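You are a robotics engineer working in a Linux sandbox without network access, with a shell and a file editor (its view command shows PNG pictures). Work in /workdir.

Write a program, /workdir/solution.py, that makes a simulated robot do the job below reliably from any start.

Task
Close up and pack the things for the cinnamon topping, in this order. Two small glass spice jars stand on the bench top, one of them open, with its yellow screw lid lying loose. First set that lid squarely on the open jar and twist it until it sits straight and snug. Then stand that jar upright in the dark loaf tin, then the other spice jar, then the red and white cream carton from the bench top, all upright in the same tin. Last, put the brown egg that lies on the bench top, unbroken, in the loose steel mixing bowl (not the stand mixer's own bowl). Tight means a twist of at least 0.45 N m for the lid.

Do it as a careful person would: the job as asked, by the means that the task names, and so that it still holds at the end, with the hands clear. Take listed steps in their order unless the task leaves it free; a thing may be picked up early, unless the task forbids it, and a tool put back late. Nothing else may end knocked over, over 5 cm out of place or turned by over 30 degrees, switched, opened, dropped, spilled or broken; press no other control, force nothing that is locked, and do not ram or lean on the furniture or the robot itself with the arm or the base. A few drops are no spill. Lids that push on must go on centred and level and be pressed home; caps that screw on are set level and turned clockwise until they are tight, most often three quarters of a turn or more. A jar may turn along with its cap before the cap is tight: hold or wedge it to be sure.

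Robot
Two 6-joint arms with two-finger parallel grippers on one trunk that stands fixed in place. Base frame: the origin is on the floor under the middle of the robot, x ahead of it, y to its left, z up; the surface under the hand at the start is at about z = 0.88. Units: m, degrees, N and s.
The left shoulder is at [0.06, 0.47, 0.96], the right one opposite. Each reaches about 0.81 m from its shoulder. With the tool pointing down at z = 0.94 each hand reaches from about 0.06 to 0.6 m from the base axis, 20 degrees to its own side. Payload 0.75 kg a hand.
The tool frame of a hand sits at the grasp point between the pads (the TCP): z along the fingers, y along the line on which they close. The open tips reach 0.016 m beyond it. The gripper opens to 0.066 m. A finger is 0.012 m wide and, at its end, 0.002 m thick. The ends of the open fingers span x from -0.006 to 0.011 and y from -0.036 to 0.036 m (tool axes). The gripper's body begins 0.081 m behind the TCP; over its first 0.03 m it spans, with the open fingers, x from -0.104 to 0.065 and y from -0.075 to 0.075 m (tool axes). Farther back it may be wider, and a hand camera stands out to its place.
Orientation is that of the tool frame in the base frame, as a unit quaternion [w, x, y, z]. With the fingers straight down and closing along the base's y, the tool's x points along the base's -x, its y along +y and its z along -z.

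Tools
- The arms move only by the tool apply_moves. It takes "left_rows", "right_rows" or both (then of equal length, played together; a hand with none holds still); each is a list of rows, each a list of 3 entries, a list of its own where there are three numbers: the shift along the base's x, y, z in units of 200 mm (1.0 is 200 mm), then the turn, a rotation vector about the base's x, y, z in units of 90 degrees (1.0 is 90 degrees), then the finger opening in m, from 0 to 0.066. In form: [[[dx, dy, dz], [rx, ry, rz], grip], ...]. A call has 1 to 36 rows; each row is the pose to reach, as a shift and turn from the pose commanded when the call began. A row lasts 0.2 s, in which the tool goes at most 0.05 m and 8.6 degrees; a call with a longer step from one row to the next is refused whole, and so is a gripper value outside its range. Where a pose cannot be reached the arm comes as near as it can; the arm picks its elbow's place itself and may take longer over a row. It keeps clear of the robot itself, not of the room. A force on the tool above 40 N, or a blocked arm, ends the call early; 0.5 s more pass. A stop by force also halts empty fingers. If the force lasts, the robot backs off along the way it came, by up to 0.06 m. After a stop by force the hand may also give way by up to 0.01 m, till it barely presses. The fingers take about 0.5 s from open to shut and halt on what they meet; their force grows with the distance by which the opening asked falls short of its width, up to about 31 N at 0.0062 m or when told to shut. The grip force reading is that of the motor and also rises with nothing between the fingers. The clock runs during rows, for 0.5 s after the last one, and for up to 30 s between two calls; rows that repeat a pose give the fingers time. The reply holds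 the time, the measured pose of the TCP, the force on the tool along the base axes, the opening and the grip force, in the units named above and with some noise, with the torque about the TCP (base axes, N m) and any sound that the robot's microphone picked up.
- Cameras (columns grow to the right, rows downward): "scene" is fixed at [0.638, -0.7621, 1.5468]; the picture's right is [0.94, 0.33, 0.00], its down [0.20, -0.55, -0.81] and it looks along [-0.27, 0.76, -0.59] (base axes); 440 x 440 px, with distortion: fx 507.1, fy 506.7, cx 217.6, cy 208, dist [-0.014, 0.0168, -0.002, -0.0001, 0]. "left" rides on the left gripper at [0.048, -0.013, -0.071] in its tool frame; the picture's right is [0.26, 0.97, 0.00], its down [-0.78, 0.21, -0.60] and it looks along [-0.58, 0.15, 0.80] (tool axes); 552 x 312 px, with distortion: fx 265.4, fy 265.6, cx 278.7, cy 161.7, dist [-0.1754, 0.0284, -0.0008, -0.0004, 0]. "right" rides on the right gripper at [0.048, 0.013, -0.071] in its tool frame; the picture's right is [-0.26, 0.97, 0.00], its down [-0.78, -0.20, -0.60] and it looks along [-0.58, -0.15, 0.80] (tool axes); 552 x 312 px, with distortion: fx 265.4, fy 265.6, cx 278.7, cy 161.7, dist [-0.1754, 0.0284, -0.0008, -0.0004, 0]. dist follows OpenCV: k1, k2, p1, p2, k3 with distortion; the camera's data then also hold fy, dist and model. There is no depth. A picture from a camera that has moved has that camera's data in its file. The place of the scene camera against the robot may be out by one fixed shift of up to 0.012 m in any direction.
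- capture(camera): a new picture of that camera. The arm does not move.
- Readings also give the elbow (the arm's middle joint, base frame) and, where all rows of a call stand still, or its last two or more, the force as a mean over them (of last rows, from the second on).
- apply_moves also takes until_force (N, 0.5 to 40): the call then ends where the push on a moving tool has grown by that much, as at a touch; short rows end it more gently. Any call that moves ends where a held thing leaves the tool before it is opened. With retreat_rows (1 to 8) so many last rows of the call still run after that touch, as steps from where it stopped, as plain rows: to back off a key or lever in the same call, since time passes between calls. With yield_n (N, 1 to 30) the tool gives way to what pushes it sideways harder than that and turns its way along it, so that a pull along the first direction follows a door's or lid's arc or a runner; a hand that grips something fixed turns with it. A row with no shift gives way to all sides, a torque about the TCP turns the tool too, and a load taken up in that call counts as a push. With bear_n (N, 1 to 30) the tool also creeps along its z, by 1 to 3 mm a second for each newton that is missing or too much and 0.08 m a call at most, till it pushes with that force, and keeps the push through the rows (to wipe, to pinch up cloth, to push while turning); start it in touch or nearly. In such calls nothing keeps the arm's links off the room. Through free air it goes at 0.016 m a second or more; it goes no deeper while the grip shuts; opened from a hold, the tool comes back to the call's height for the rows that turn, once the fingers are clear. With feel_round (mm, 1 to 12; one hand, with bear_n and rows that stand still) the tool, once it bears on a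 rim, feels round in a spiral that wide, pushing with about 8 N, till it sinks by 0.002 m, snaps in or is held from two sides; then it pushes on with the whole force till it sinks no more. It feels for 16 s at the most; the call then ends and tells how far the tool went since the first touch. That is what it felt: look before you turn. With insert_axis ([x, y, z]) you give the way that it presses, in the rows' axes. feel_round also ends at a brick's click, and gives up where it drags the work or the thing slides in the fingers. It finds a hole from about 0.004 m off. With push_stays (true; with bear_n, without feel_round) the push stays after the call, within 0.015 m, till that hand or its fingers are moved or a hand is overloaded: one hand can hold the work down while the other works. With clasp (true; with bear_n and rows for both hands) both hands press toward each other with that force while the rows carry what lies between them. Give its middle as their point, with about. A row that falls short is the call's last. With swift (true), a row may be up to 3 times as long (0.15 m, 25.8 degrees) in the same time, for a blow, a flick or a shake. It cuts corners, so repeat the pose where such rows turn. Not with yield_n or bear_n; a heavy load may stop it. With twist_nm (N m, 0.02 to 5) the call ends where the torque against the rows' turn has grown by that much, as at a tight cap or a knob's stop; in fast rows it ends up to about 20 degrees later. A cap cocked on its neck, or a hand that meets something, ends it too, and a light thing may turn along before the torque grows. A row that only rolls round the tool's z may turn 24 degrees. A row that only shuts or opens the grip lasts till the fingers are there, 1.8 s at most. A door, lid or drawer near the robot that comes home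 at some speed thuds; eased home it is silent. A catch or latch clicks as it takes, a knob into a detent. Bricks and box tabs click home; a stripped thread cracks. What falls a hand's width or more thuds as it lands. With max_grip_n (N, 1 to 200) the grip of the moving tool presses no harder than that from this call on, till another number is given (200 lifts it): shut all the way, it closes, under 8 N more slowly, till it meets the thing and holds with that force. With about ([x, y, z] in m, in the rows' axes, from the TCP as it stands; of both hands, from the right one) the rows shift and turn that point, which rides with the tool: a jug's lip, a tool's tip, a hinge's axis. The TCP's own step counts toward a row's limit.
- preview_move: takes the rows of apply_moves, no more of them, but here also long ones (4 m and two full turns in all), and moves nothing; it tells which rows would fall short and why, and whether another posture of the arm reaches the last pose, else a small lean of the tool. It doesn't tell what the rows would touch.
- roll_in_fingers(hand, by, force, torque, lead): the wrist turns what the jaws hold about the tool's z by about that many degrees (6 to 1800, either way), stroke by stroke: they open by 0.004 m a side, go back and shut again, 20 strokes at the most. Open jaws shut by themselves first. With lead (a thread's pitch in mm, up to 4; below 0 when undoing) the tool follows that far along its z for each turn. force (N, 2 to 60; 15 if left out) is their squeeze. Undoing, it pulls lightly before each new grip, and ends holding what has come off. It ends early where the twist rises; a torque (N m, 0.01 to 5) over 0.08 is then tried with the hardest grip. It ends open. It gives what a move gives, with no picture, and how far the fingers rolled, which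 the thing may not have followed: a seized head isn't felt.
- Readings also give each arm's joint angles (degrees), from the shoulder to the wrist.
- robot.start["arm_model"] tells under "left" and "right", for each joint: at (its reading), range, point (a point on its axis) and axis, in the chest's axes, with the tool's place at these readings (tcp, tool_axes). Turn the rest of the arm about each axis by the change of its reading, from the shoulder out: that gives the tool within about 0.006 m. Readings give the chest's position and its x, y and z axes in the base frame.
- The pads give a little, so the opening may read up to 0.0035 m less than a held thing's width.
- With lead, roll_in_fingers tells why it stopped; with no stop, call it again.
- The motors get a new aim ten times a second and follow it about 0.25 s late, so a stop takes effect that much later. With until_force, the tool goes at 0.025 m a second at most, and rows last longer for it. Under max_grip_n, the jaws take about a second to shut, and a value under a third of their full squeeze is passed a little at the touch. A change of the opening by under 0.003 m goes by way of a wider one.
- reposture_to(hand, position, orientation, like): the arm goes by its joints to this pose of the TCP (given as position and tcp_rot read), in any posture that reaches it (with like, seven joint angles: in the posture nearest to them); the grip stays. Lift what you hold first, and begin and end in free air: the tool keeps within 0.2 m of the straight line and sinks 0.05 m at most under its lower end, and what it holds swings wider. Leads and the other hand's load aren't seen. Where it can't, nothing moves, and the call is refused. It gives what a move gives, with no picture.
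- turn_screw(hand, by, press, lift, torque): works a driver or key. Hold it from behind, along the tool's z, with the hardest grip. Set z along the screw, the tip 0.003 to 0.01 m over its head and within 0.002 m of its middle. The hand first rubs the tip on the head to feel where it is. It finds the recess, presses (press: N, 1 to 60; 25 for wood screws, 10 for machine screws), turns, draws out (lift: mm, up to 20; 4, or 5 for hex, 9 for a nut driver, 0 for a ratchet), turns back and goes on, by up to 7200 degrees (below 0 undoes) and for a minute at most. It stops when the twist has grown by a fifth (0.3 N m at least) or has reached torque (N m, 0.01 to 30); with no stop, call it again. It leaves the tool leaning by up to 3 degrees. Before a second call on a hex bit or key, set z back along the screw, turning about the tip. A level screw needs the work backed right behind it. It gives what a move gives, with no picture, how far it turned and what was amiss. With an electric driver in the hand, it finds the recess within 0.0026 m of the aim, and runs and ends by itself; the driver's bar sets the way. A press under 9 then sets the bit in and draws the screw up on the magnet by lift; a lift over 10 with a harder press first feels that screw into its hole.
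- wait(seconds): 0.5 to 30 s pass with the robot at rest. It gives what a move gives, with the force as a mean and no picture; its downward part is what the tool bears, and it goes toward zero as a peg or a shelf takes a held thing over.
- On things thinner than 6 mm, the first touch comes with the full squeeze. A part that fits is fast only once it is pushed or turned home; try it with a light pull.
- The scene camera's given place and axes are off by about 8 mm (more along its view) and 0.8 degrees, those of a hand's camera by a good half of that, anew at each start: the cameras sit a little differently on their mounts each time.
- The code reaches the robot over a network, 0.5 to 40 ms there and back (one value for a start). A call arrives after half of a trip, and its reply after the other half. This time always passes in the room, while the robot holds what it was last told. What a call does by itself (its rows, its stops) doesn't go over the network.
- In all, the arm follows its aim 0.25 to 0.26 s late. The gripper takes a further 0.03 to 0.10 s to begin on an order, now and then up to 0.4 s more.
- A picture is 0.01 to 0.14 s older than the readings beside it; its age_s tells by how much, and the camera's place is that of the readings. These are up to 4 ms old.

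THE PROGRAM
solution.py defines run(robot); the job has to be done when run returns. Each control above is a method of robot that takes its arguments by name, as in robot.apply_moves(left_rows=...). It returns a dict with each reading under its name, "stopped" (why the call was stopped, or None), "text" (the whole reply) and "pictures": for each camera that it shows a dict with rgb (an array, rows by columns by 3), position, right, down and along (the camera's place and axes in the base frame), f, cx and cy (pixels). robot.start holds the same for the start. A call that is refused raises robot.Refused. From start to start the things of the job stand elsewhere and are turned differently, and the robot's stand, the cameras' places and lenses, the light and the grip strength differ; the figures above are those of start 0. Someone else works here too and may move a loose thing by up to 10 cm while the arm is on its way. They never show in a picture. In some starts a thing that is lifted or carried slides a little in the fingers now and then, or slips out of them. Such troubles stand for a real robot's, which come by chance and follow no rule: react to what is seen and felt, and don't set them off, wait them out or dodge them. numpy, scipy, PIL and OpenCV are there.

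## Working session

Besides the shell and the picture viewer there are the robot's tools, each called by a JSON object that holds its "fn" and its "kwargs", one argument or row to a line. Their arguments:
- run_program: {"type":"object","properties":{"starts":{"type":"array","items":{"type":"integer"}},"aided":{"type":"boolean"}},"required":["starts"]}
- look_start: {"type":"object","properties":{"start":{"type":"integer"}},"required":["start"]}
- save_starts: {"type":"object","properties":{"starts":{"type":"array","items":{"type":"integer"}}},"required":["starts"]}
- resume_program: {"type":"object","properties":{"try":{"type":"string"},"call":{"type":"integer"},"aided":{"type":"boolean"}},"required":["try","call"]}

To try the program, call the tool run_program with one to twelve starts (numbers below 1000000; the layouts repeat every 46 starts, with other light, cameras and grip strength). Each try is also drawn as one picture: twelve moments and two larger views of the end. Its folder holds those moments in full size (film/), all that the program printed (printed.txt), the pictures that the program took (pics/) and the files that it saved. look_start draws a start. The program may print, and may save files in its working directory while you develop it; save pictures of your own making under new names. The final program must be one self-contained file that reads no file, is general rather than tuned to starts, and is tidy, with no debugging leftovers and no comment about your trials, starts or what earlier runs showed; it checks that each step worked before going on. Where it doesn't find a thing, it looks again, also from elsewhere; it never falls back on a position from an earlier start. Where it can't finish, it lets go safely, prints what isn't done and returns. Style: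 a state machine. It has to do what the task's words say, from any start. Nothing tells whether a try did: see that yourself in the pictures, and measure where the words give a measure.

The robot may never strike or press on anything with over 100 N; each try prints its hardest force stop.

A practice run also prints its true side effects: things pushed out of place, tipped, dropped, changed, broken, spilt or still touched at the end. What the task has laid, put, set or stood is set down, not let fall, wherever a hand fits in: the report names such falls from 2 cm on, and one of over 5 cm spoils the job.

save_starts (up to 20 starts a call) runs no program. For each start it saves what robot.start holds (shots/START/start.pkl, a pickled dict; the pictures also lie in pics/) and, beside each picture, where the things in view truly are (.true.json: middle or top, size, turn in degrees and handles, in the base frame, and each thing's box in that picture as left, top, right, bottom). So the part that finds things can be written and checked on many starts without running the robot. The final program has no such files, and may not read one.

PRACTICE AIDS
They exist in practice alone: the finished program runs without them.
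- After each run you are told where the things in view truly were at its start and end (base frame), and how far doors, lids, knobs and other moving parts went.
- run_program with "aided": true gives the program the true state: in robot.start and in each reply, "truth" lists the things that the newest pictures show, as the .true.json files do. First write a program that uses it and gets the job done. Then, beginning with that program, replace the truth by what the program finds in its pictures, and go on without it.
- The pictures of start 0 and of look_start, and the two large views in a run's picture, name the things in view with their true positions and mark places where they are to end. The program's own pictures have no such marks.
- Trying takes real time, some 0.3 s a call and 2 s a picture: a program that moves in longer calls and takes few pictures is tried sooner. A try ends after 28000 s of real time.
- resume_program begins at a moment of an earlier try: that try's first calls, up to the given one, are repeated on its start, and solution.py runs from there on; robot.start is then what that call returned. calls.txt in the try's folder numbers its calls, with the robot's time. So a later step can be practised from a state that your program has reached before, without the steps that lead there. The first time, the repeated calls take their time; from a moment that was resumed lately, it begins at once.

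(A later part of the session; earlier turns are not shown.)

View /workdir/m1.png

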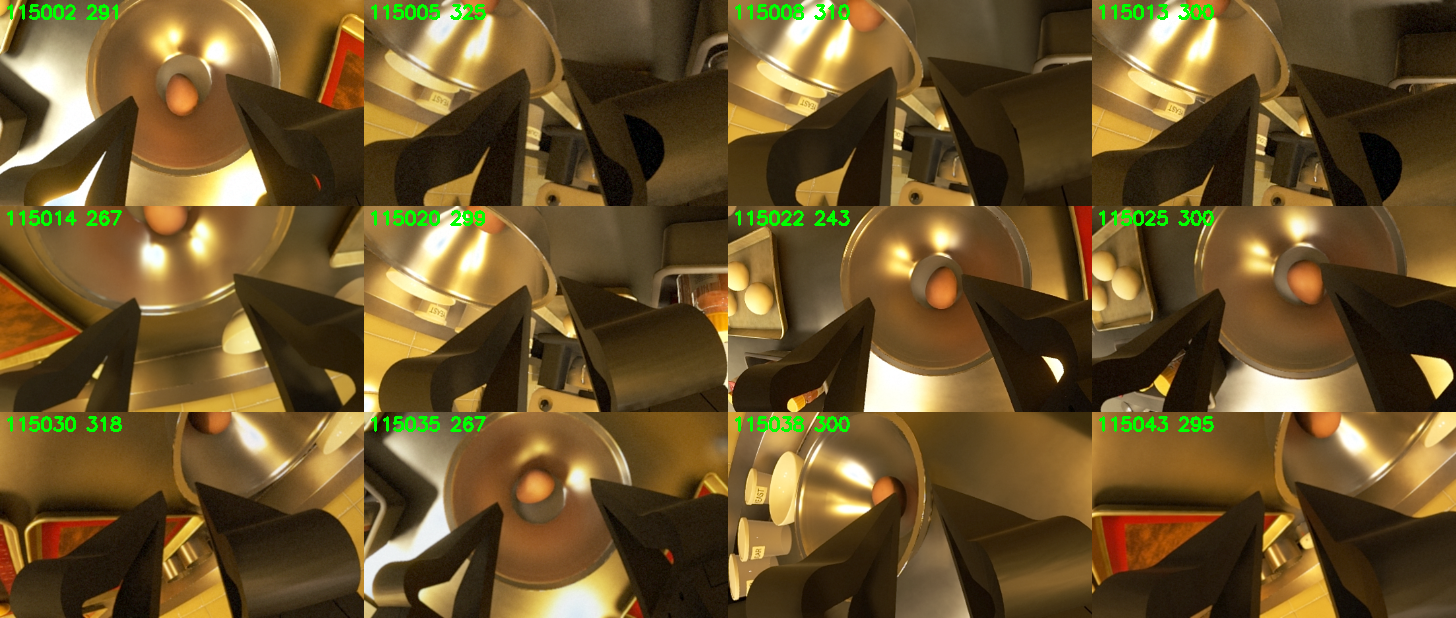

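View /workdir/m2.png

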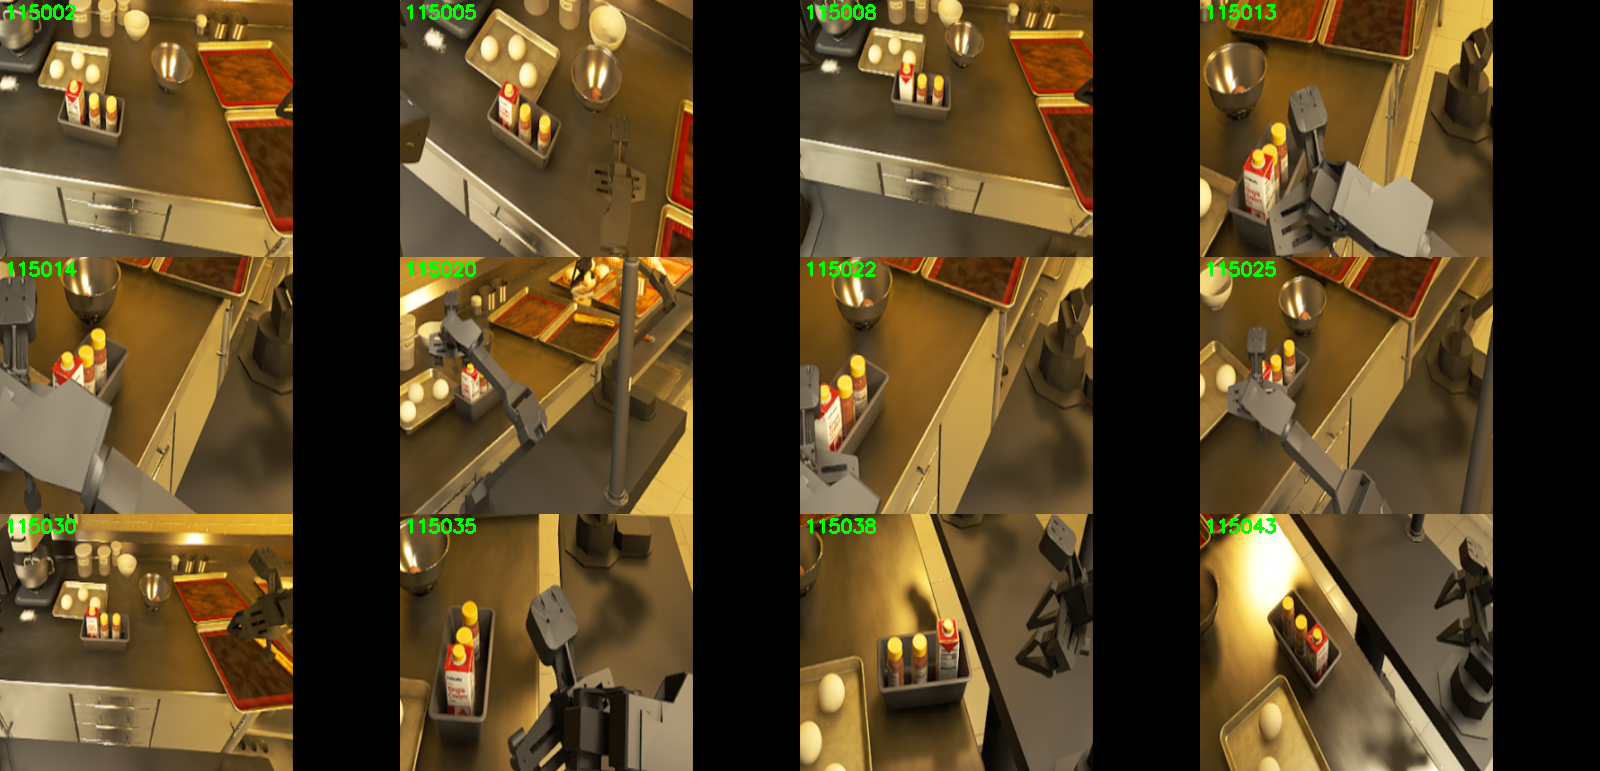

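View /workdir/m3.png

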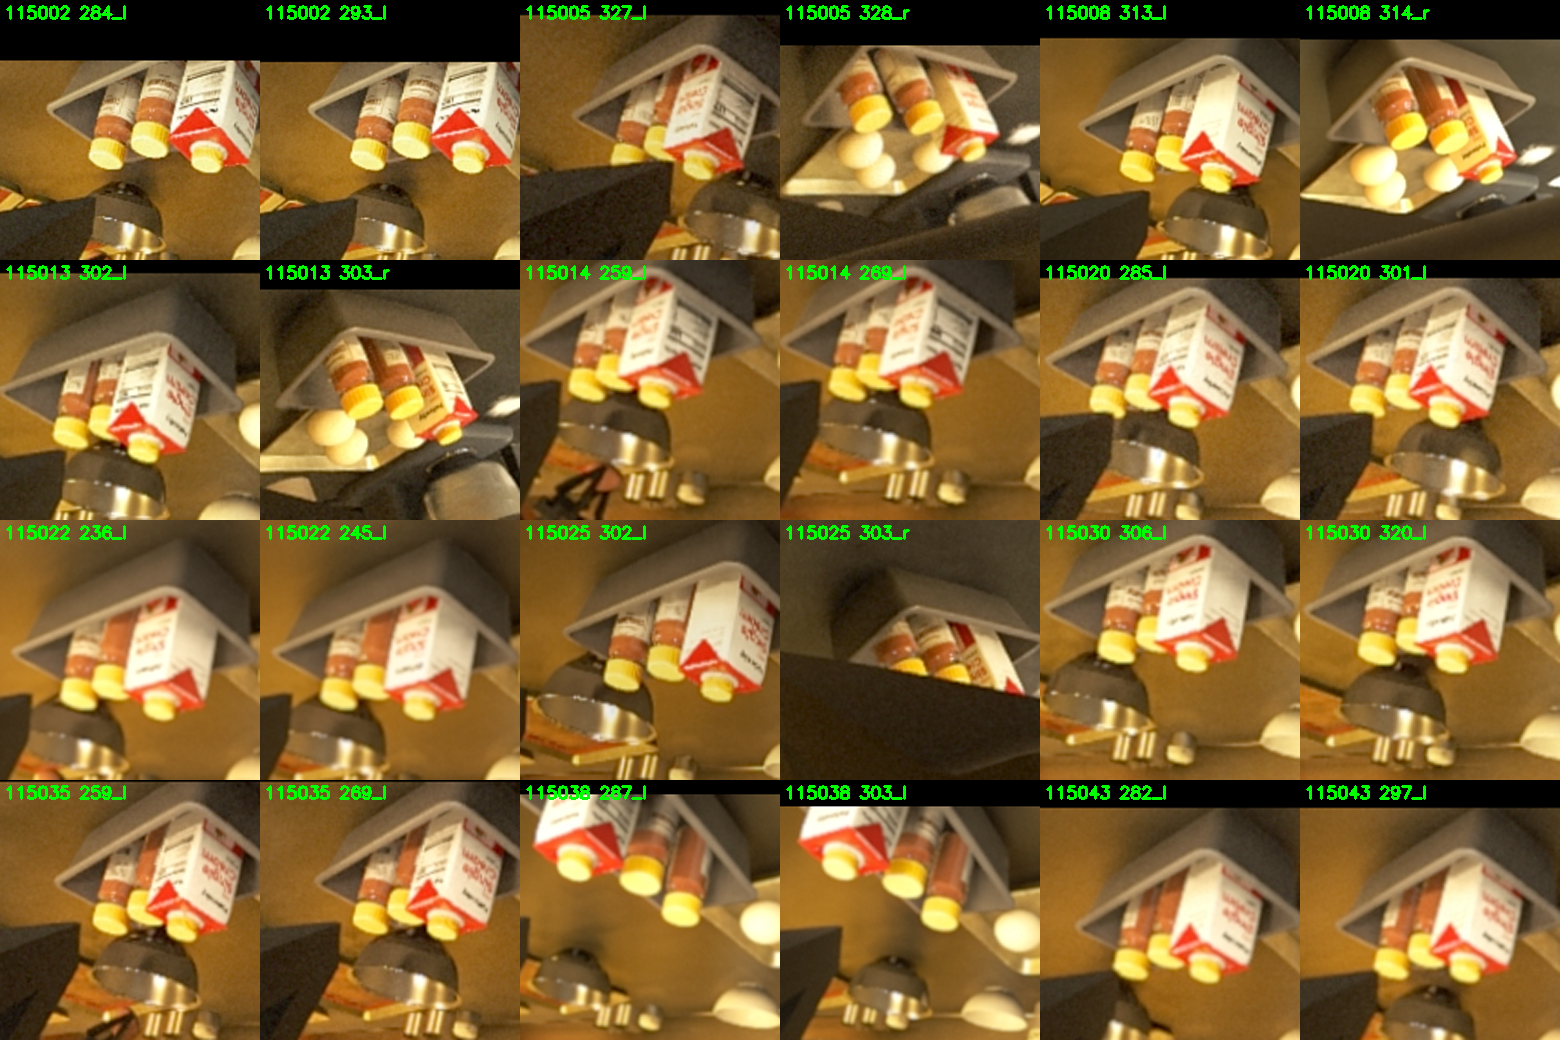

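{"fn": "run_program", "kwargs": {
  "starts": [138001,138004,138006,138009,138012,138015,138023,138026,138029,138033,138042,138044],
  "aided": false
}}

```text
start 138001: the program ran to its end; ended at 424 s after 234 calls; force stops 0; side effects: none; picture: runs/053_start138001/film.png
truly, at the start (base frame, m): spice jar middle [0.318, -0.239, 0.93], turned 40.0 degrees; spice jar middle [0.311, 0.03, 0.93], turned -108.0 degrees; single cream carton middle [0.437, 0.253, 0.946], turned -157.0 degrees; egg middle [0.355, -0.222, 0.9], turned 8.0 degrees; lid middle [0.437, 0.253, 1.011], turned -158.0 degrees; lid middle [0.31, -0.12, 0.889], turned -90.0 degrees; lid middle [0.311, 0.03, 0.974], turned -108.0 degrees; loaf tin middle [0.44, 0.0, 0.915], turned -90.0 degrees; stand mixer beater middle [0.7, 0.49, 1.011], turned to 0.0 degrees (shut 0.0, open 180.0); mixer bowl middle [0.7, 0.472, 0.996], turned -90.0 degrees; microwave power dial middle [0.645, 0.742, 1.074], turned to 180.0 degrees (shut 0.0, open 180.0)
truly, at the end (base frame, m): spice jar middle [0.441, -0.071, 0.934], turned 52.0 degrees; tin top [0.44, 0.0, 0.884], turned -90.0 degrees; spice jar middle [0.442, -0.007, 0.934], turned -108.0 degrees; single cream carton middle [0.442, 0.066, 0.95], turned 180.0 degrees; lid middle [0.442, 0.066, 1.015], turned 180.0 degrees; lid middle [0.441, -0.071, 0.979], turned -8.0 degrees; lid middle [0.442, -0.007, 0.978], turned -108.0 degrees
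truly, parts that move: stand mixer beater turns from 0 (shut) to 180 (open) degrees: 0 at the start, 0 to 0 on the way, 0 at the end; microwave power dial turns from 0 (shut) to 180 (open) degrees: 180 at the start, 180 to 180 on the way, 180 at the end; top steel cabinet drawer slides from 0 (shut) to 475 (open) mm: 0 at the start, 0 to 0 on the way, 0 at the end; second steel cabinet drawer slides from 0 (shut) to 475 (open) mm: 0 at the start, 0 to 0 on the way, 0 at the end; stand mixer head turns from 0 (shut) to 50 (open) degrees: -0 at the start, -0 to -0 on the way, -0 at the end
The job is done.

start 138004: the program ran to its end; ended at 972 s after 737 calls; force stops 0; side effects: none; picture: runs/053_start138004/film.png
truly, at the start (base frame, m): spice jar middle [0.406, -0.211, 0.93], turned 83.0 degrees; tin top [0.44, 0.05, 0.884], turned -90.0 degrees; spice jar middle [0.316, 0.168, 0.93], turned -139.0 degrees; single cream carton middle [0.373, 0.26, 0.946], turned 4.0 degrees; egg middle [0.524, -0.385, 0.9], turned 165.0 degrees; lid middle [0.316, 0.168, 0.974], turned -139.0 degrees; lid middle [0.373, 0.26, 1.011], turned 4.0 degrees; lid middle [0.31, -0.07, 0.889], turned -90.0 degrees; loaf tin middle [0.44, 0.05, 0.915], turned -90.0 degrees; raw bun middle [0.616, 0.13, 0.902]; steel mixing bowl middle [0.674, -0.231, 0.927], turned -82.0 degrees
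truly, at the end (base frame, m): spice jar middle [0.296, -0.159, 0.93], turned 98.0 degrees; tin top [0.44, 0.05, 0.884], turned -90.0 degrees; spice jar middle [0.316, 0.168, 0.93], turned -139.0 degrees; single cream carton middle [0.373, 0.26, 0.946], turned 4.0 degrees; egg middle [0.524, -0.385, 0.9], turned 165.0 degrees; lid middle [0.373, 0.26, 1.011], turned 4.0 degrees; lid middle [0.316, 0.168, 0.974], turned -139.0 degrees; lid middle [0.305, -0.268, 0.889], turned -16.0 degrees; baking tray middle [0.384, -0.703, 0.893], turned -82.0 degrees; stiff baking liner middle [0.384, -0.703, 0.882], turned -82.0 degrees
truly, parts that move: top steel cabinet drawer slides from 0 (shut) to 475 (open) mm: 0 at the start, 0 to 0 on the way, 0 at the end; second steel cabinet drawer slides from 0 (shut) to 475 (open) mm: 0 at the start, 0 to 0 on the way, 0 at the end
Setback in carry: the open jar has slid in the fingers
Setback in set_down: the lid does not come to rest in its place
Setback in set_down: the lid does not come to rest in its place
Setback in set_down: the lid does not come to rest in its place
Setback in set_down: the lid does not come to rest in its place
Setback in set_down: the lid does not come to rest in its place
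Setback in set_down: the lid does not come to rest in its place
Setback in set_down: the lid does not come to rest in its place
Setback in set_down: the lid does not come to rest in its place
Setback in set_down: the lid does not come to rest in its place
Setback in set_down: the lid does not come to rest in its place
Setback in set_down: the lid does not come to rest in its place
Setback in set_down: the lid does not come to rest in its place
Not done: screw the lid on tight; stand the open jar in the tin; stand the other jar in the tin; stand the carton in the tin; put the egg in the bowl unharmed

start 138006: the program ran to its end; ended at 430 s after 235 calls; force stops 0; side effects: none; picture: runs/053_start138006/film.png
truly, at the start (base frame, m): spice jar middle [0.273, -0.133, 0.93], turned 174.0 degrees; tin top [0.427, 0.105, 0.884], turned -93.0 degrees; spice jar middle [0.289, 0.227, 0.93], turned -7.0 degrees; single cream carton middle [0.402, 0.346, 0.946], turned -38.0 degrees; egg middle [0.268, -0.345, 0.899], turned -45.0 degrees; bowl top [0.638, -0.232, 0.884], turned 31.0 degrees; lid middle [0.289, 0.227, 0.974], turned -7.0 degrees; lid middle [0.31, -0.07, 0.889], turned -90.0 degrees; loaf tin middle [0.427, 0.105, 0.915], turned -93.0 degrees; lid middle [0.402, 0.346, 1.011], turned -38.0 degrees; raw bun middle [0.616, 0.13, 0.902]
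truly, at the end (base frame, m): spice jar middle [0.426, 0.026, 0.934], turned 162.0 degrees; tin top [0.427, 0.105, 0.884], turned -93.0 degrees; spice jar middle [0.431, 0.097, 0.934], turned 12.0 degrees; single cream carton middle [0.429, 0.17, 0.95], turned -93.0 degrees; egg middle [0.621, -0.231, 0.903], turned 126.0 degrees; bowl top [0.638, -0.233, 0.884], turned 29.0 degrees; lid middle [0.429, 0.17, 1.015], turned -93.0 degrees; lid middle [0.431, 0.097, 0.978], turned 12.0 degrees; loaf tin middle [0.427, 0.105, 0.915], turned -93.0 degrees; lid middle [0.426, 0.026, 0.979], turned 74.0 degrees; baking tray middle [0.384, -0.703, 0.893], turned -82.0 degrees; stiff baking liner middle [0.384, -0.703, 0.882], turned -82.0 degrees; raw bun middle [0.62, 0.315, 0.905]
truly, parts that move: top steel cabinet drawer slides from 0 (shut) to 475 (open) mm: 0 at the start, 0 to 0 on the way, 0 at the end; second steel cabinet drawer slides from 0 (shut) to 475 (open) mm: 0 at the start, 0 to 0 on the way, 0 at the end; stand mixer beater turns from 0 (shut) to 180 (open) degrees: 0 at the start, 0 to 0 on the way, 0 at the end; dry goods cupboard door turns from 0 (shut) to 108 (open) degrees: 0 at the start, 0 to 0 on the way, 0 at the end; dial turns from 0 (shut) to 355 (open) degrees: 0 at the start, 0 to 0 on the way, 0 at the end
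Setback in carry: the open jar has slid in the fingers
The job is done.

start 138009: the program ran to its end; ended at 460 s after 259 calls; force stops 0; side effects: none; picture: runs/053_start138009/film.png
truly, at the start (base frame, m): spice jar middle [0.404, -0.215, 0.93], turned 160.0 degrees; tin top [0.402, 0.075, 0.884], turned 90.0 degrees; spice jar middle [0.274, 0.148, 0.93], turned 7.0 degrees; single cream carton middle [0.401, 0.292, 0.946], turned 158.0 degrees; egg middle [0.325, -0.308, 0.899], turned 4.0 degrees; lid middle [0.274, 0.148, 0.974], turned 7.0 degrees; lid middle [0.31, -0.12, 0.889], turned -90.0 degrees; lid middle [0.401, 0.292, 1.011], turned 158.0 degrees; loaf tin middle [0.402, 0.075, 0.915], turned 90.0 degrees; steel mixing bowl middle [0.628, -0.247, 0.927], turned 0.0 degrees; raw bun middle [0.616, 0.08, 0.902]
truly, at the end (base frame, m): spice jar middle [0.403, 0.001, 0.934], turned 136.0 degrees; tin top [0.402, 0.075, 0.884], turned 90.0 degrees; spice jar middle [0.404, 0.065, 0.934], turned -13.0 degrees; single cream carton middle [0.402, 0.14, 0.95], turned 90.0 degrees; egg middle [0.62, -0.254, 0.903], turned 75.0 degrees; lid middle [0.402, 0.14, 1.015], turned 90.0 degrees; lid middle [0.404, 0.065, 0.978], turned -13.0 degrees; loaf tin middle [0.402, 0.075, 0.915], turned 90.0 degrees; lid middle [0.403, 0.001, 0.979], turned -43.0 degrees
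truly, parts that move: top steel cabinet drawer slides from 0 (shut) to 475 (open) mm: 0 at the start, 0 to 0 on the way, 0 at the end; second steel cabinet drawer slides from 0 (shut) to 475 (open) mm: 0 at the start, 0 to 0 on the way, 0 at the end; stand mixer beater turns from 0 (shut) to 180 (open) degrees: 0 at the start, 0 to 0 on the way, 0 at the end; stand mixer head turns from 0 (shut) to 50 (open) degrees: -0 at the start, -0 to -0 on the way, -0 at the end
Setback in carry: the open jar has slid in the fingers
The job is done.

start 138012: the program ran to its end; ended at 488 s after 264 calls; force stops 0; side effects: none; picture: runs/053_start138012/film.png
truly, at the start (base frame, m): spice jar middle [0.371, -0.206, 0.93], turned 178.0 degrees; tin top [0.49, 0.05, 0.884], turned -90.0 degrees; spice jar middle [0.383, 0.272, 0.93], turned -43.0 degrees; single cream carton middle [0.485, 0.329, 0.946], turned 167.0 degrees; egg middle [0.586, -0.346, 0.9], turned 76.0 degrees; bowl top [0.74, -0.187, 0.884], turned -92.0 degrees; lid middle [0.485, 0.329, 1.011], turned 167.0 degrees; lid middle [0.383, 0.272, 0.974], turned -43.0 degrees; lid middle [0.36, -0.07, 0.889], turned -90.0 degrees; loaf tin middle [0.49, 0.05, 0.915], turned -90.0 degrees
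truly, at the end (base frame, m): spice jar middle [0.49, -0.025, 0.934], turned 163.0 degrees; spice jar middle [0.494, 0.042, 0.934], turned -73.0 degrees; single cream carton middle [0.492, 0.113, 0.95], turned -178.0 degrees; egg middle [0.732, -0.172, 0.903], turned -68.0 degrees; bowl top [0.74, -0.184, 0.884], turned -84.0 degrees; lid middle [0.492, 0.113, 1.015], turned -178.0 degrees; lid middle [0.494, 0.042, 0.978], turned -73.0 degrees
truly, parts that move: top steel cabinet drawer slides from 0 (shut) to 475 (open) mm: 0 at the start, 0 to 0 on the way, 0 at the end; second steel cabinet drawer slides from 0 (shut) to 475 (open) mm: 0 at the start, 0 to 0 on the way, 0 at the end; right bench fridge door turns from 0 (shut) to 105 (open) degrees: 0 at the start, 0 to 0 on the way, 0 at the end; stand mixer beater turns from 0 (shut) to 180 (open) degrees: 0 at the start, 0 to 0 on the way, 0 at the end; stand mixer head turns from 0 (shut) to 50 (open) degrees: -0 at the start, -0 to -0 on the way, -0 at the end
The job is done.

start 138015: the program ran to its end; ended at 521 s after 285 calls; force stops 0; side effects: none; picture: runs/053_start138015/film.png
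truly, at the start (base frame, m): spice jar middle [0.495, -0.174, 0.93], turned 161.0 degrees; tin top [0.49, 0.1, 0.884], turned -90.0 degrees; spice jar middle [0.329, 0.155, 0.93], turned 166.0 degrees; single cream carton middle [0.363, 0.338, 0.946], turned -161.0 degrees; egg middle [0.531, -0.252, 0.899], turned -111.0 degrees; lid middle [0.363, 0.338, 1.011], turned -161.0 degrees; lid middle [0.36, -0.02, 0.889], turned -90.0 degrees; lid middle [0.329, 0.155, 0.974], turned 166.0 degrees; loaf tin middle [0.49, 0.1, 0.915], turned -90.0 degrees
truly, at the end (base frame, m): spice jar middle [0.491, 0.027, 0.934], turned 155.0 degrees; spice jar middle [0.49, 0.091, 0.934], turned 152.0 degrees; single cream carton middle [0.491, 0.169, 0.95], turned 180.0 degrees; egg middle [0.725, -0.21, 0.903], turned -71.0 degrees; lid middle [0.491, 0.169, 1.015], turned 180.0 degrees; lid middle [0.49, 0.091, 0.978], turned 152.0 degrees; baking tray middle [0.434, -0.653, 0.893], turned -82.0 degrees; stiff baking liner middle [0.434, -0.653, 0.882], turned -82.0 degrees; loaf tin middle [0.49, 0.1, 0.915], turned -90.0 degrees
truly, parts that move: top steel cabinet drawer slides from 0 (shut) to 475 (open) mm: 0 at the start, 0 to 0 on the way, 0 at the end; second steel cabinet drawer slides from 0 (shut) to 475 (open) mm: 0 at the start, 0 to 0 on the way, 0 at the end; dial turns from 0 (shut) to 355 (open) degrees: 0 at the start, 0 to 0 on the way, 0 at the end
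The job is done.

start 138023: the program ran to its end; ended at 498 s after 275 calls; force stops 0; side effects: none; picture: runs/053_start138023/film.png
truly, at the start (base frame, m): spice jar middle [0.414, -0.184, 0.93], turned 166.0 degrees; tin top [0.49, 0.05, 0.884], turned -90.0 degrees; spice jar middle [0.366, 0.134, 0.93], turned -66.0 degrees; single cream carton middle [0.477, 0.255, 0.946], turned -89.0 degrees; egg middle [0.466, -0.267, 0.9], turned 143.0 degrees; lid middle [0.366, 0.134, 0.974], turned -66.0 degrees; lid middle [0.36, -0.07, 0.889], turned -90.0 degrees; lid middle [0.477, 0.255, 1.011], turned -89.0 degrees; loaf tin middle [0.49, 0.05, 0.915], turned -90.0 degrees
truly, at the end (base frame, m): spice jar middle [0.492, -0.019, 0.934], turned 140.0 degrees; spice jar middle [0.493, 0.037, 0.934], turned -80.0 degrees; single cream carton middle [0.493, 0.114, 0.95], turned -89.0 degrees; lid middle [0.493, 0.114, 1.015], turned -89.0 degrees
truly, parts that move: top steel cabinet drawer slides from 0 (shut) to 475 (open) mm: 0 at the start, 0 to 0 on the way, 0 at the end; second steel cabinet drawer slides from 0 (shut) to 475 (open) mm: 0 at the start, 0 to 0 on the way, 0 at the end; stand mixer beater turns from 0 (shut) to 180 (open) degrees: 0 at the start, 0 to 0 on the way, 0 at the end; stand mixer head turns from 0 (shut) to 50 (open) degrees: -0 at the start, -0 to -0 on the way, -0 at the end
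The job is done.

start 138026: the program ran to its end; ended at 455 s after 259 calls; force stops 0; side effects: none; picture: runs/053_start138026/film.png
truly, at the start (base frame, m): spice jar middle [0.481, -0.205, 0.93], turned -152.0 degrees; tin top [0.49, 0.05, 0.884], turned -90.0 degrees; spice jar middle [0.368, 0.077, 0.93], turned -111.0 degrees; single cream carton middle [0.511, 0.335, 0.946], turned 169.0 degrees; egg middle [0.455, -0.314, 0.9], turned -160.0 degrees; lid middle [0.511, 0.335, 1.011], turned 169.0 degrees; lid middle [0.36, -0.07, 0.889], turned -90.0 degrees; lid middle [0.368, 0.077, 0.974], turned -111.0 degrees; loaf tin middle [0.49, 0.05, 0.915], turned -90.0 degrees; steel mixing bowl middle [0.669, -0.234, 0.927], turned -75.0 degrees
truly, at the end (base frame, m): spice jar middle [0.494, -0.011, 0.934], turned -157.0 degrees; spice jar middle [0.491, 0.04, 0.934], turned -126.0 degrees; single cream carton middle [0.493, 0.116, 0.95], turned 89.0 degrees; egg middle [0.628, -0.229, 0.903], turned -82.0 degrees; lid middle [0.493, 0.116, 1.015], turned 89.0 degrees; lid middle [0.491, 0.04, 0.978], turned -126.0 degrees
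truly, parts that move: top steel cabinet drawer slides from 0 (shut) to 475 (open) mm: 0 at the start, 0 to 0 on the way, 0 at the end; second steel cabinet drawer slides from 0 (shut) to 475 (open) mm: 0 at the start, 0 to 0 on the way, 0 at the end; stand mixer beater turns from 0 (shut) to 180 (open) degrees: 0 at the start, 0 to 0 on the way, 0 at the end; stand mixer head turns from 0 (shut) to 50 (open) degrees: -0 at the start, -0 to -0 on the way, -0 at the end; stand mixer speed dial turns from 0 (shut) to 120 (open) degrees: 0 at the start, 0 to 0 on the way, 0 at the end
The job is done.

start 138029: the program ran to its end; ended at 504 s after 287 calls; force stops 0; side effects: none; picture: runs/053_start138029/film.png
truly, at the start (base frame, m): spice jar middle [0.317, -0.292, 0.93], turned 179.0 degrees; tin top [0.44, 0.0, 0.884], turned -90.0 degrees; spice jar middle [0.299, 0.222, 0.93], turned 139.0 degrees; single cream carton middle [0.427, 0.285, 0.946], turned 1.0 degrees; egg middle [0.384, -0.339, 0.899], turned 18.0 degrees; bowl top [0.65, -0.145, 0.884], turned 0.0 degrees; lid middle [0.427, 0.285, 1.011], turned 1.0 degrees; lid middle [0.31, -0.12, 0.889], turned -90.0 degrees; lid middle [0.299, 0.222, 0.974], turned 139.0 degrees; loaf tin middle [0.44, 0.0, 0.915], turned -90.0 degrees; stand mixer beater middle [0.7, 0.49, 1.011], turned to 0.0 degrees (shut 0.0, open 180.0); mixer bowl middle [0.7, 0.472, 0.996], turned -90.0 degrees; steel mixing bowl middle [0.65, -0.145, 0.927], turned 0.0 degrees; microwave power dial middle [0.646, 0.741, 1.074], turned to 180.0 degrees (shut 0.0, open 180.0)
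truly, at the end (base frame, m): spice jar middle [0.441, -0.069, 0.934], turned -177.0 degrees; tin top [0.44, 0.0, 0.884], turned -90.0 degrees; spice jar middle [0.442, -0.002, 0.934], turned 124.0 degrees; single cream carton middle [0.443, 0.067, 0.95], turned 1.0 degrees; egg middle [0.639, -0.161, 0.904], turned 79.0 degrees; bowl top [0.65, -0.146, 0.884], turned 0.0 degrees; lid middle [0.443, 0.067, 1.015], turned 1.0 degrees; lid middle [0.441, -0.069, 0.979], turned -15.0 degrees
truly, parts that move: stand mixer beater turns from 0 (shut) to 180 (open) degrees: 0 at the start, 0 to 0 on the way, 0 at the end; microwave power dial turns from 0 (shut) to 180 (open) degrees: 180 at the start, 180 to 180 on the way, 180 at the end; second steel cabinet drawer slides from 0 (shut) to 475 (open) mm: 0 at the start, 0 to 0 on the way, 0 at the end; top steel cabinet drawer slides from 0 (shut) to 475 (open) mm: 0 at the start, 0 to 0 on the way, 0 at the end; right bench fridge door turns from 0 (shut) to 105 (open) degrees: 0 at the start, 0 to 0 on the way, 0 at the end; stand mixer head turns from 0 (shut) to 50 (open) degrees: -0 at the start, -0 to -0 on the way, -0 at the end
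Setback in carry: the open jar has slid in the fingers
The job is done.

start 138033: the program ran to its end; ended at 465 s after 257 calls; force stops 0; side effects: none; picture: runs/053_start138033/film.png
truly, at the start (base frame, m): spice jar middle [0.33, -0.06, 0.93], turned 179.0 degrees; tin top [0.44, 0.0, 0.884], turned -90.0 degrees; spice jar middle [0.309, 0.227, 0.93], turned -13.0 degrees; single cream carton middle [0.307, 0.309, 0.946], turned -91.0 degrees; egg middle [0.463, -0.251, 0.899], turned 19.0 degrees; lid middle [0.309, 0.227, 0.974], turned -13.0 degrees; lid middle [0.307, 0.309, 1.011], turned -91.0 degrees; lid middle [0.31, -0.12, 0.889], turned -90.0 degrees; loaf tin middle [0.44, 0.0, 0.915], turned -90.0 degrees; raw bun middle [0.616, 0.08, 0.902]
truly, at the end (base frame, m): spice jar middle [0.445, -0.069, 0.934], turned 178.0 degrees; tin top [0.44, 0.0, 0.884], turned -90.0 degrees; spice jar middle [0.443, -0.006, 0.934], turned -87.0 degrees; single cream carton middle [0.44, 0.062, 0.95], turned -90.0 degrees; lid middle [0.44, 0.062, 1.015], turned -90.0 degrees; lid middle [0.445, -0.069, 0.979], turned -3.0 degrees
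truly, parts that move: top steel cabinet drawer slides from 0 (shut) to 475 (open) mm: 0 at the start, 0 to 0 on the way, 0 at the end; second steel cabinet drawer slides from 0 (shut) to 475 (open) mm: 0 at the start, 0 to 0 on the way, 0 at the end; stand mixer beater turns from 0 (shut) to 180 (open) degrees: 0 at the start, 0 to 0 on the way, 0 at the end; right bench fridge door turns from 0 (shut) to 105 (open) degrees: 0 at the start, 0 to 0 on the way, 0 at the end
The job is done.

start 138042: the program ran to its end; ended at 530 s after 285 calls; force stops 0; side effects: none; picture: runs/053_start138042/film.png
truly, at the start (base frame, m): spice jar middle [0.285, -0.181, 0.93], turned -150.0 degrees; tin top [0.44, 0.1, 0.884], turned -90.0 degrees; spice jar middle [0.302, 0.384, 0.93], turned 26.0 degrees; single cream carton middle [0.33, 0.211, 0.946], turned 172.0 degrees; egg middle [0.408, -0.125, 0.899], turned -168.0 degrees; lid middle [0.33, 0.211, 1.011], turned 172.0 degrees; lid middle [0.31, -0.02, 0.889], turned -90.0 degrees; loaf tin middle [0.44, 0.1, 0.915], turned -90.0 degrees; lid middle [0.302, 0.384, 0.974], turned 26.0 degrees; raw bun middle [0.616, 0.18, 0.902]
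truly, at the end (base frame, m): spice jar middle [0.444, 0.023, 0.934], turned 179.0 degrees; tin top [0.441, 0.1, 0.884], turned -90.0 degrees; spice jar middle [0.443, 0.092, 0.934], turned 15.0 degrees; single cream carton middle [0.443, 0.168, 0.95], turned 90.0 degrees; egg middle [0.67, -0.123, 0.903], turned -77.0 degrees; lid middle [0.443, 0.168, 1.015], turned 90.0 degrees; lid middle [0.443, 0.092, 0.978], turned 15.0 degrees; baking tray middle [0.384, -0.653, 0.893], turned -82.0 degrees; stiff baking liner middle [0.384, -0.653, 0.882], turned -82.0 degrees; loaf tin middle [0.441, 0.1, 0.915], turned -90.0 degrees; lid middle [0.444, 0.023, 0.979], turned -34.0 degrees; raw bun middle [0.62, 0.365, 0.905]
truly, parts that move: second steel cabinet drawer slides from 0 (shut) to 475 (open) mm: 0 at the start, 0 to 0 on the way, 0 at the end; right bench fridge door turns from 0 (shut) to 105 (open) degrees: 0 at the start, 0 to 0 on the way, 0 at the end; top steel cabinet drawer slides from 0 (shut) to 475 (open) mm: 0 at the start, 0 to 0 on the way, 0 at the end; dial turns from 0 (shut) to 355 (open) degrees: 0 at the start, 0 to 0 on the way, 0 at the end
Setback in carry: the other jar has slid in the fingers
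The job is done.

start 138044: the program ran to its end; ended at 461 s after 250 calls; force stops 0; side effects: none; picture: runs/053_start138044/film.png
truly, at the start (base frame, m): spice jar middle [0.34, -0.193, 0.93], turned -51.0 degrees; spice jar middle [0.336, 0.099, 0.93], turned -141.0 degrees; single cream carton middle [0.376, 0.179, 0.946], turned -172.0 degrees; egg middle [0.511, -0.378, 0.9], turned -102.0 degrees; lid middle [0.36, -0.12, 0.889], turned -90.0 degrees; lid middle [0.376, 0.179, 1.011], turned -172.0 degrees; lid middle [0.336, 0.099, 0.974], turned -141.0 degrees; loaf tin middle [0.465, -0.003, 0.915], turned -90.0 degrees
truly, at the end (base frame, m): spice jar middle [0.469, -0.078, 0.934], turned -76.0 degrees; spice jar middle [0.469, -0.005, 0.934], turned 174.0 degrees; single cream carton middle [0.466, 0.062, 0.95], turned -178.0 degrees; lid middle [0.469, -0.078, 0.979], turned -104.0 degrees; lid middle [0.466, 0.062, 1.015], turned -178.0 degrees
truly, parts that move: top steel cabinet drawer slides from 0 (shut) to 475 (open) mm: 0 at the start, 0 to 0 on the way, 0 at the end; second steel cabinet drawer slides from 0 (shut) to 475 (open) mm: 0 at the start, 0 to 0 on the way, 0 at the end; stand mixer beater turns from 0 (shut) to 180 (open) degrees: 0 at the start, 0 to 0 on the way, 0 at the end
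The job is done.
```

```bash
cd /workdir && grep -n "def set_down" -A75 solution.py; grep -n "def find_neck" -A45 solution.py; grep -n "def carry(self" -A28 solution.py
```

```text
1750:    def set_down(self):
1751-        """Lower the thing until it is borne, and only then let it go."""
1752-        hand, name, above = self.hand, self.errand.name, self.transfer.way[-1]
1753-        capping, end = self.errand.destination == "open jar", self.transfer.goal @ hand.grasp
1754-        hand.settle(above, 0.003)
1755-        if not (self.seat_lid(end) if capping else self.lower(end)):
1756-            hand.move(above)
1757-            raise Setback(f"the {name} does not come to rest in its place")
1758-        self.let_go(hand)
1759-        self.things[name].pose = self.transfer.goal
1760-        if capping:
1761-            self.turned = 0.0
1762-        self.withdraw(hand)
1763-        return self.review
1764-
1765-    def slide(self):
1766-        """Slide the bowl along the bench by its rim."""
1767-        hand = self.hand
1768-        end = at_level(self.transfer.goal @ hand.grasp, hand.pose()[2, 3])
1769-        hand.move(end, step=0.008)
1770-        self.room.shift("bowl", difference(self.transfer.goal, self.things["bowl"].pose)[0])
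1771-        self.let_go(hand)
1772-        self.things["bowl"].pose = self.transfer.goal
1773-        hand.move(backed(hand.pose(), 0.05), step=0.015)
1774-        return self.review
1775-
1776-    def carry_egg(self):
1777-        """Bring the egg over the bowl, look again, and put it on the bottom."""
1778-        hand = self.hand
1779-        for _ in range(2):
1780-            self.check_load()
1781-            egg_in_tool = apply(np.linalg.inv(hand.grasp), EGG.middle)
1782-            end, drop, cost = plan_egg_release(hand, egg_in_tool, self.things["bowl"])
1783-            if np.isinf(cost):
1784-                raise Setback("the bowl is out of reach")
1785-            self.swing(hand, hand.arm.forward(hand.arm.postures(end)[0] + 0.2 * RISE))
1786-        above, level = hand.pose()[2, 3], end[2, 3]
1787-        hand.dip(level + 0.015)
1788-        if hand.pose()[2, 3] > level + 0.028:
1789-            hand.dip(above)
1790-            raise Setback("the hand met the bowl")
1791-        hand.dip(level - 0.004 - drop, free=False)
1792-        self.let_go(hand)
1793-        self.things["egg"].pose = make_pose(self.things["bowl"].pose[:3, 3] + FLOOR * UP)
1794-        hand.dip(above)
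1795-        return self.review
1796-
1797-    # ----- States: screwing the lid on -----
1798-
1799-    def hold_jar(self):
1800-        """Grip the jar from the side, so that it cannot turn with its lid."""
1801-        hand = self.hand = self.holder
1802-        self.errand = Errand("open jar", None, None)
1803-        self.attempts["hold"] += 1
1804-        if self.attempts["hold"] > 6:
1805-            return self.give_up
1806-        hand.grip, jar = OPEN, self.things["open jar"].pose
1807-        tool = hold_options(self.room, hand, jar[None, :3, 3])[0][0]
1808-        self.swing(hand, backed(tool, HOLD_BACK))
1809-        if not self.spot(hand, "open jar"):
1810-            return self.choose
1811-        tool = shifted(tool, difference(self.things["open jar"].pose, jar)[0])
1812-        self.close_on(hand, "open jar", tool, JAR_GRIP, HOLD_BACK)
1813-        hand.relax()
1814-        return self.tighten
1815-
1816-    def torque(self):
1817-        return self.readings[self.turner.name + "_wrist_torque"][2]
1818-
1819-    def spin(self, degrees, step, **options):
1820-        """Turn the last joint of the turning hand; clockwise from above is positive."""
1821-        hand, angles = self.turner, np.linspace(0.0, np.radians(degrees), int(abs(degrees) / step) + 1)[1:]
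1822-        return hand.play([hand.aim + [0.0, 0.0, 0.0, 0.0, 0.0, angle] for angle in angles], **options)
1823-
1824-    def twist(self):
1825-        """Turn the gripped lid as far as the wrist goes. Returns whether it came to sit snug."""
1655:    def find_neck(self):
1656-        """Measure the jar from where its lid is to be put on, as the lid will hide the neck then."""
1657-        hand, planned = self.hand, self.things["open jar"].middle()
1658-        hand.grip = GRIPS[LID].before
1659-        self.swing(hand, shifted(self.transfer.goal @ self.transfer.grasp, 0.025 * UP))
1660-        as_planned = self.spot(hand, "open jar") and norm(self.things["open jar"].middle() - planned) < 0.012
1661-        return self.pick if as_planned else self.choose
1662-
1663-    def pick(self):
1664-        """Look at the thing from close by, grip it and lift it."""
1665-        hand, name, grasp = self.hand, self.errand.name, self.transfer.grasp
1666-        grip, planned = GRIPS[self.things[name].shape], self.things[name].middle()
1667-        hand.grip = grip.before
1668-        self.park(self.other(hand), self.things[self.errand.destination or name].middle())
1669-        self.swing(hand, backed(self.things[name].pose @ grasp, grip.stand_off))
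1670-        if not self.spot(hand, name) or norm(self.things[name].middle() - planned) > 0.012:
1671-            return self.choose
1672-        self.close_on(hand, name, self.things[name].pose @ grasp, grip, grip.stand_off)
1673-        if name == "bowl":
1674-            return self.slide
1675-        hand.load_view, hand.aloft = self.look(hand), True
1676-        hand.move(self.transfer.way[0] if self.transfer.way else shifted(hand.pose(), 0.015 * UP), step=0.015)
1677-        return self.carry if self.errand.goals else self.carry_egg
1678-
1679-    def check_load(self):
1680-        """Check that the thing is still well held, and that its destination is still in its place."""
1681-        hand = self.hand
1682-        if not GRIPS[self.things[hand.load].shape].fits(hand.width()):
1683-            raise Setback(f"the {hand.load} has left the fingers")
1684-        own, destination = self.look(hand), self.errand.destination
1685-        if self.track_load(hand, own) > 0.015 and self.attempts[hand.load] < 5:
1686-            self.put_down(hand)
1687-            raise Setback(f"the {hand.load} has slid in the fingers")
1688-        over = destination and norm((self.things[destination].middle() - hand.pose()[:3, 3])[:2]) < 0.1
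1689-        jar = self.things["open jar"]
1690-        self.track([own, self.look(self.other(hand))], destination if over else None)
1691-        if destination in self.lost or (destination == "open jar" and self.things["open jar"] is not jar):
1692-            raise Setback(f"the {destination} is not where it was")
1693-
1694-    def carry(self):
1695-        """Bring the held thing over its goal, which is planned anew from each look."""
1696-        hand = self.hand
1697-        for _ in range(5):
1698-            self.check_load()
1699-            self.transfer = plan_transfer(self.room, [hand], hand.load, *self.errand.goals(), hand.grasp)
1700-            if not self.transfer:
1694:    def carry(self):
1695-        """Bring the held thing over its goal, which is planned anew from each look."""
1696-        hand = self.hand
1697-        for _ in range(5):
1698-            self.check_load()
1699-            self.transfer = plan_transfer(self.room, [hand], hand.load, *self.errand.goals(), hand.grasp)
1700-            if not self.transfer:
1701-                raise Setback(f"there is no way to bring the {hand.load} to its place")
1702-            shift, rotation = difference(self.transfer.way[-1], hand.pose())
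1703-            if norm(shift) < 0.015 and norm(rotation) < 0.3:
1704-                return self.set_down
1705-            hand.move(*self.transfer.way, step=0.02)
1706-        raise Setback(f"the {hand.load} does not stay over its place")
1707-
1708-    def press(self, end):
1709-        """Go on down to about this pose with the held thing. Returns whether it is borne there."""
1710-        hand = self.hand
1711-        for depth in np.arange(0.003, 0.02, 0.005):
1712-            level = hand.pose()[2, 3]
1713-            hand.move(shifted(end, -depth * UP), step=0.006, free=False)
1714-            if hand.pose()[2, 3] > max(level - 0.003, end[2, 3] - depth + 0.004):
1715-                return True
1716-        return False
1717-
1718-    def lower(self, end):
1719-        return self.hand.approach(shifted(end, 0.018 * UP), -UP, 0.002) and self.press(end)
1720-
1721-    def seat_lid(self, end):
1722-        """Lower the lid on the neck; where it lands on the rim, it is lifted and tried a little to the side."""
```

```bash
cd /workdir && cut -c1-130 runs/053_start138004/calls.txt | awk 'NR>=46 && NR<=260 {printf "%s:%s:%s ", $1,$2,substr($4,1,1)}'; echo; ls runs/053_start138004/pics | grep png | awk -F_ '$1>=55 && $1<=270' | sed 's/.png//' | tr '\n' ' '; grep -n "def seat" -A10 solution.py; grep -n "def lower" -A50 solution.py
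```

```text
46:94.5:c 47:99.2:a 48:131.6:a 49:135.9:a 50:135.9:c 51:138.1:a 52:139.3:a 53:140.4:a 54:142.0:a 55:142.0:c 56:143.4:a 57:143.4:c 58:143.5:c 59:147.3:a 60:147.3:c 61:149.0:a 62:150.6:a 63:151.3:a 64:152.4:a 65:154.6:a 66:154.6:c 67:158.9:a 68:158.9:c 69:159.0:c 70:164.2:a 71:164.3:c 72:167.6:a 73:167.7:c 74:169.6:a 75:170.7:a 76:171.9:a 77:171.9:c 78:174.6:a 79:174.7:c 80:174.7:c 81:176.9:a 82:177.0:c 83:177.0:c 84:178.2:a 85:179.4:a 86:181.1:a 87:182.2:a 88:183.4:a 89:184.5:a 90:185.6:a 91:187.3:a 92:188.5:a 93:189.6:a 94:190.7:a 95:191.8:a 96:193.4:a 97:194.5:a 98:195.6:a 99:197.4:a 100:198.5:a 101:199.6:a 102:201.4:a 103:202.5:a 104:203.6:a 105:204.7:a 106:205.9:a 107:207.6:a 108:208.7:a 109:209.8:a 110:211.0:a 111:212.1:a 112:213.8:a 113:215.2:a 114:215.2:c 115:215.2:c 116:218.1:a 117:218.1:c 118:218.1:c 119:221.2:a 120:222.3:a 121:224.0:a 122:225.4:a 123:226.1:a 124:227.2:a 125:229.3:a 126:229.4:c 127:231.1:a 128:234.7:a 129:234.7:c 130:234.7:c 131:238.5:a 132:238.5:c 133:242.3:a 134:242.3:c 135:244.2:a 136:245.4:a 137:246.5:a 138:246.5:c 139:249.3:a 140:249.3:c 141:249.3:c 142:251.8:a 143:251.8:c 144:251.8:c 145:253.1:a 146:254.8:a 147:255.9:a 148:257.7:a 149:258.8:a 150:259.9:a 151:261.1:a 152:262.2:a 153:263.9:a 154:265.0:a 155:266.2:a 156:267.3:a 157:268.4:a 158:270.0:a 159:271.1:a 160:272.2:a 161:273.4:a 162:274.5:a 163:276.0:a 164:277.1:a 165:278.3:a 166:279.4:a 167:280.9:a 168:282.1:a 169:283.2:a 170:284.3:a 171:285.8:a 172:287.2:a 173:287.2:c 174:287.2:c 175:290.0:a 176:290.0:c 177:290.1:c 178:293.1:a 179:294.2:a 180:295.9:a 181:297.3:a 182:298.0:a 183:300.0:a 184:302.1:a 185:302.1:c 186:305.4:a 187:305.5:c 188:305.5:c 189:309.5:a 190:309.5:c 191:313.2:a 192:313.3:c 193:315.2:a 194:316.4:a 195:317.5:a 196:317.5:c 197:320.2:a 198:320.3:c 199:320.3:c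 200:322.7:a 201:322.8:c 202:322.8:c 203:324.1:a 204:325.2:a 205:326.3:a 206:327.4:a 207:329.2:a 208:330.3:a 209:331.8:a 210:333.0:a 211:334.7:a 212:335.8:a 213:336.9:a 214:338.7:a 215:339.8:a 216:341.6:a 217:342.7:a 218:344.2:a 219:345.3:a 220:346.9:a 221:348.2:a 222:348.2:c 223:348.2:c 224:350.7:a 225:350.7:c 226:350.7:c 227:353.0:a 228:353.0:c 229:353.0:c 230:356.3:a 231:357.4:a 232:359.1:a 233:360.4:a 234:361.2:a 235:363.1:a 236:365.3:a 237:365.3:c 238:368.4:a 239:368.4:c 240:368.5:c 241:372.4:a 242:372.4:c 243:375.6:a 244:375.6:c 245:376.8:a 246:378.7:a 247:379.9:a 248:381.0:a 249:381.0:c 250:383.7:a 251:383.7:c 252:383.8:c 253:386.0:a 254:386.0:c 255:386.1:c 256:387.3:a 257:388.4:a 258:389.9:a 259:391.1:a 260:392.2:a 
056_right 059_right 064_right 070_right 072_right 073_left 076_right 082_right 085_left 086_right 088_right 091_right 095_right 097_right 098_left 101_right 102_left 136_right 137_left 139_right 140_left 149_right 153_left 154_right 156_right 158_right 162_right 165_right 166_left 168_right 169_left 200_right 201_left 203_right 204_left 213_right 215_left 216_right 219_right 221_right 225_right 227_right 228_left 230_right 231_left 253_right 254_left 256_right 257_left 259_right 260_left 269_right 911:    def seat(self):
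912-        """The pose of a lid that sits loose on the open jar."""
913-        return self.things["open jar"].pose @ make_pose(SEAT * UP)
914-
915-    def lid_on_jar(self):
916-        return norm(difference(self.seat(), self.things["lid"].pose)[0]) < 0.02
917-
918-    def resting(self, name):
919-        """A thing at the height at which it rests on the bench, in a vessel or on the jar."""
920-        thing = self.things[name]
921-        level = FLOOR * any(other.holds(thing) for other in self.others(name))
--
1721:    def seat_lid(self, end):
1722-        """Lower the lid on the neck; where it lands on the rim, it is lifted and tried a little to the side."""
1723-        hand = self.hand
1724-        for aside in [0.0, *ring(0.0014, 0.0, 6)]:
1725-            goal = shifted(end, aside)
1726-            if not hand.approach(shifted(goal, 0.018 * UP), -UP, 0.001):
1727-                return False
1728-            hand.move(shifted(goal, 0.003 * UP), step=0.005, free=False)
1729-            if hand.pose()[2, 3] < end[2, 3] + 0.008:
1730-                return self.press(goal) and hand.pose()[2, 3] < end[2, 3] + 0.005
1731-        return False
1718:    def lower(self, end):
1719-        return self.hand.approach(shifted(end, 0.018 * UP), -UP, 0.002) and self.press(end)
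1720-
1721-    def seat_lid(self, end):
1722-        """Lower the lid on the neck; where it lands on the rim, it is lifted and tried a little to the side."""
1723-        hand = self.hand
1724-        for aside in [0.0, *ring(0.0014, 0.0, 6)]:
1725-            goal = shifted(end, aside)
1726-            if not hand.approach(shifted(goal, 0.018 * UP), -UP, 0.001):
1727-                return False
1728-            hand.move(shifted(goal, 0.003 * UP), step=0.005, free=False)
1729-            if hand.pose()[2, 3] < end[2, 3] + 0.008:
1730-                return self.press(goal) and hand.pose()[2, 3] < end[2, 3] + 0.005
1731-        return False
1732-
1733-    def let_go(self, hand):
1734-        """Take the load off the arm and open the fingers just clear of the thing."""
1735-        hand.relax()
1736-        hand.aloft = False
1737-        if hand.load:
1738-            self.things[hand.load].pose, hand.load = hand.pose() @ np.linalg.inv(hand.grasp), None
1739-        hand.set_grip(np.clip(hand.width() + 0.014, hand.grip, OPEN), max_grip_n=200.0)
1740-
1741-    def withdraw(self, hand):
1742-        """Take the open fingers off the thing: upward as far as the arm reaches, or back if they lie level."""
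1743-        tool = hand.pose()
1744-        goals = [shifted(tool, 0.075 * UP), backed(shifted(tool, 0.045 * UP), 0.035), backed(tool, HOLD_BACK)]
1745-        for goal in goals if tool[2, 2] < -0.3 else goals[::-1]:
1746-            if hand.joint_path([goal]) is not None:
1747-                hand.move(goal, step=0.015)
1748-                break
1749-
1750-    def set_down(self):
1751-        """Lower the thing until it is borne, and only then let it go."""
1752-        hand, name, above = self.hand, self.errand.name, self.transfer.way[-1]
1753-        capping, end = self.errand.destination == "open jar", self.transfer.goal @ hand.grasp
1754-        hand.settle(above, 0.003)
1755-        if not (self.seat_lid(end) if capping else self.lower(end)):
1756-            hand.move(above)
1757-            raise Setback(f"the {name} does not come to rest in its place")
1758-        self.let_go(hand)
1759-        self.things[name].pose = self.transfer.goal
1760-        if capping:
1761-            self.turned = 0.0
1762-        self.withdraw(hand)
1763-        return self.review
1764-
1765-    def slide(self):
1766-        """Slide the bowl along the bench by its rim."""
1767-        hand = self.hand
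1768-        end = at_level(self.transfer.goal @ hand.grasp, hand.pose()[2, 3])
```

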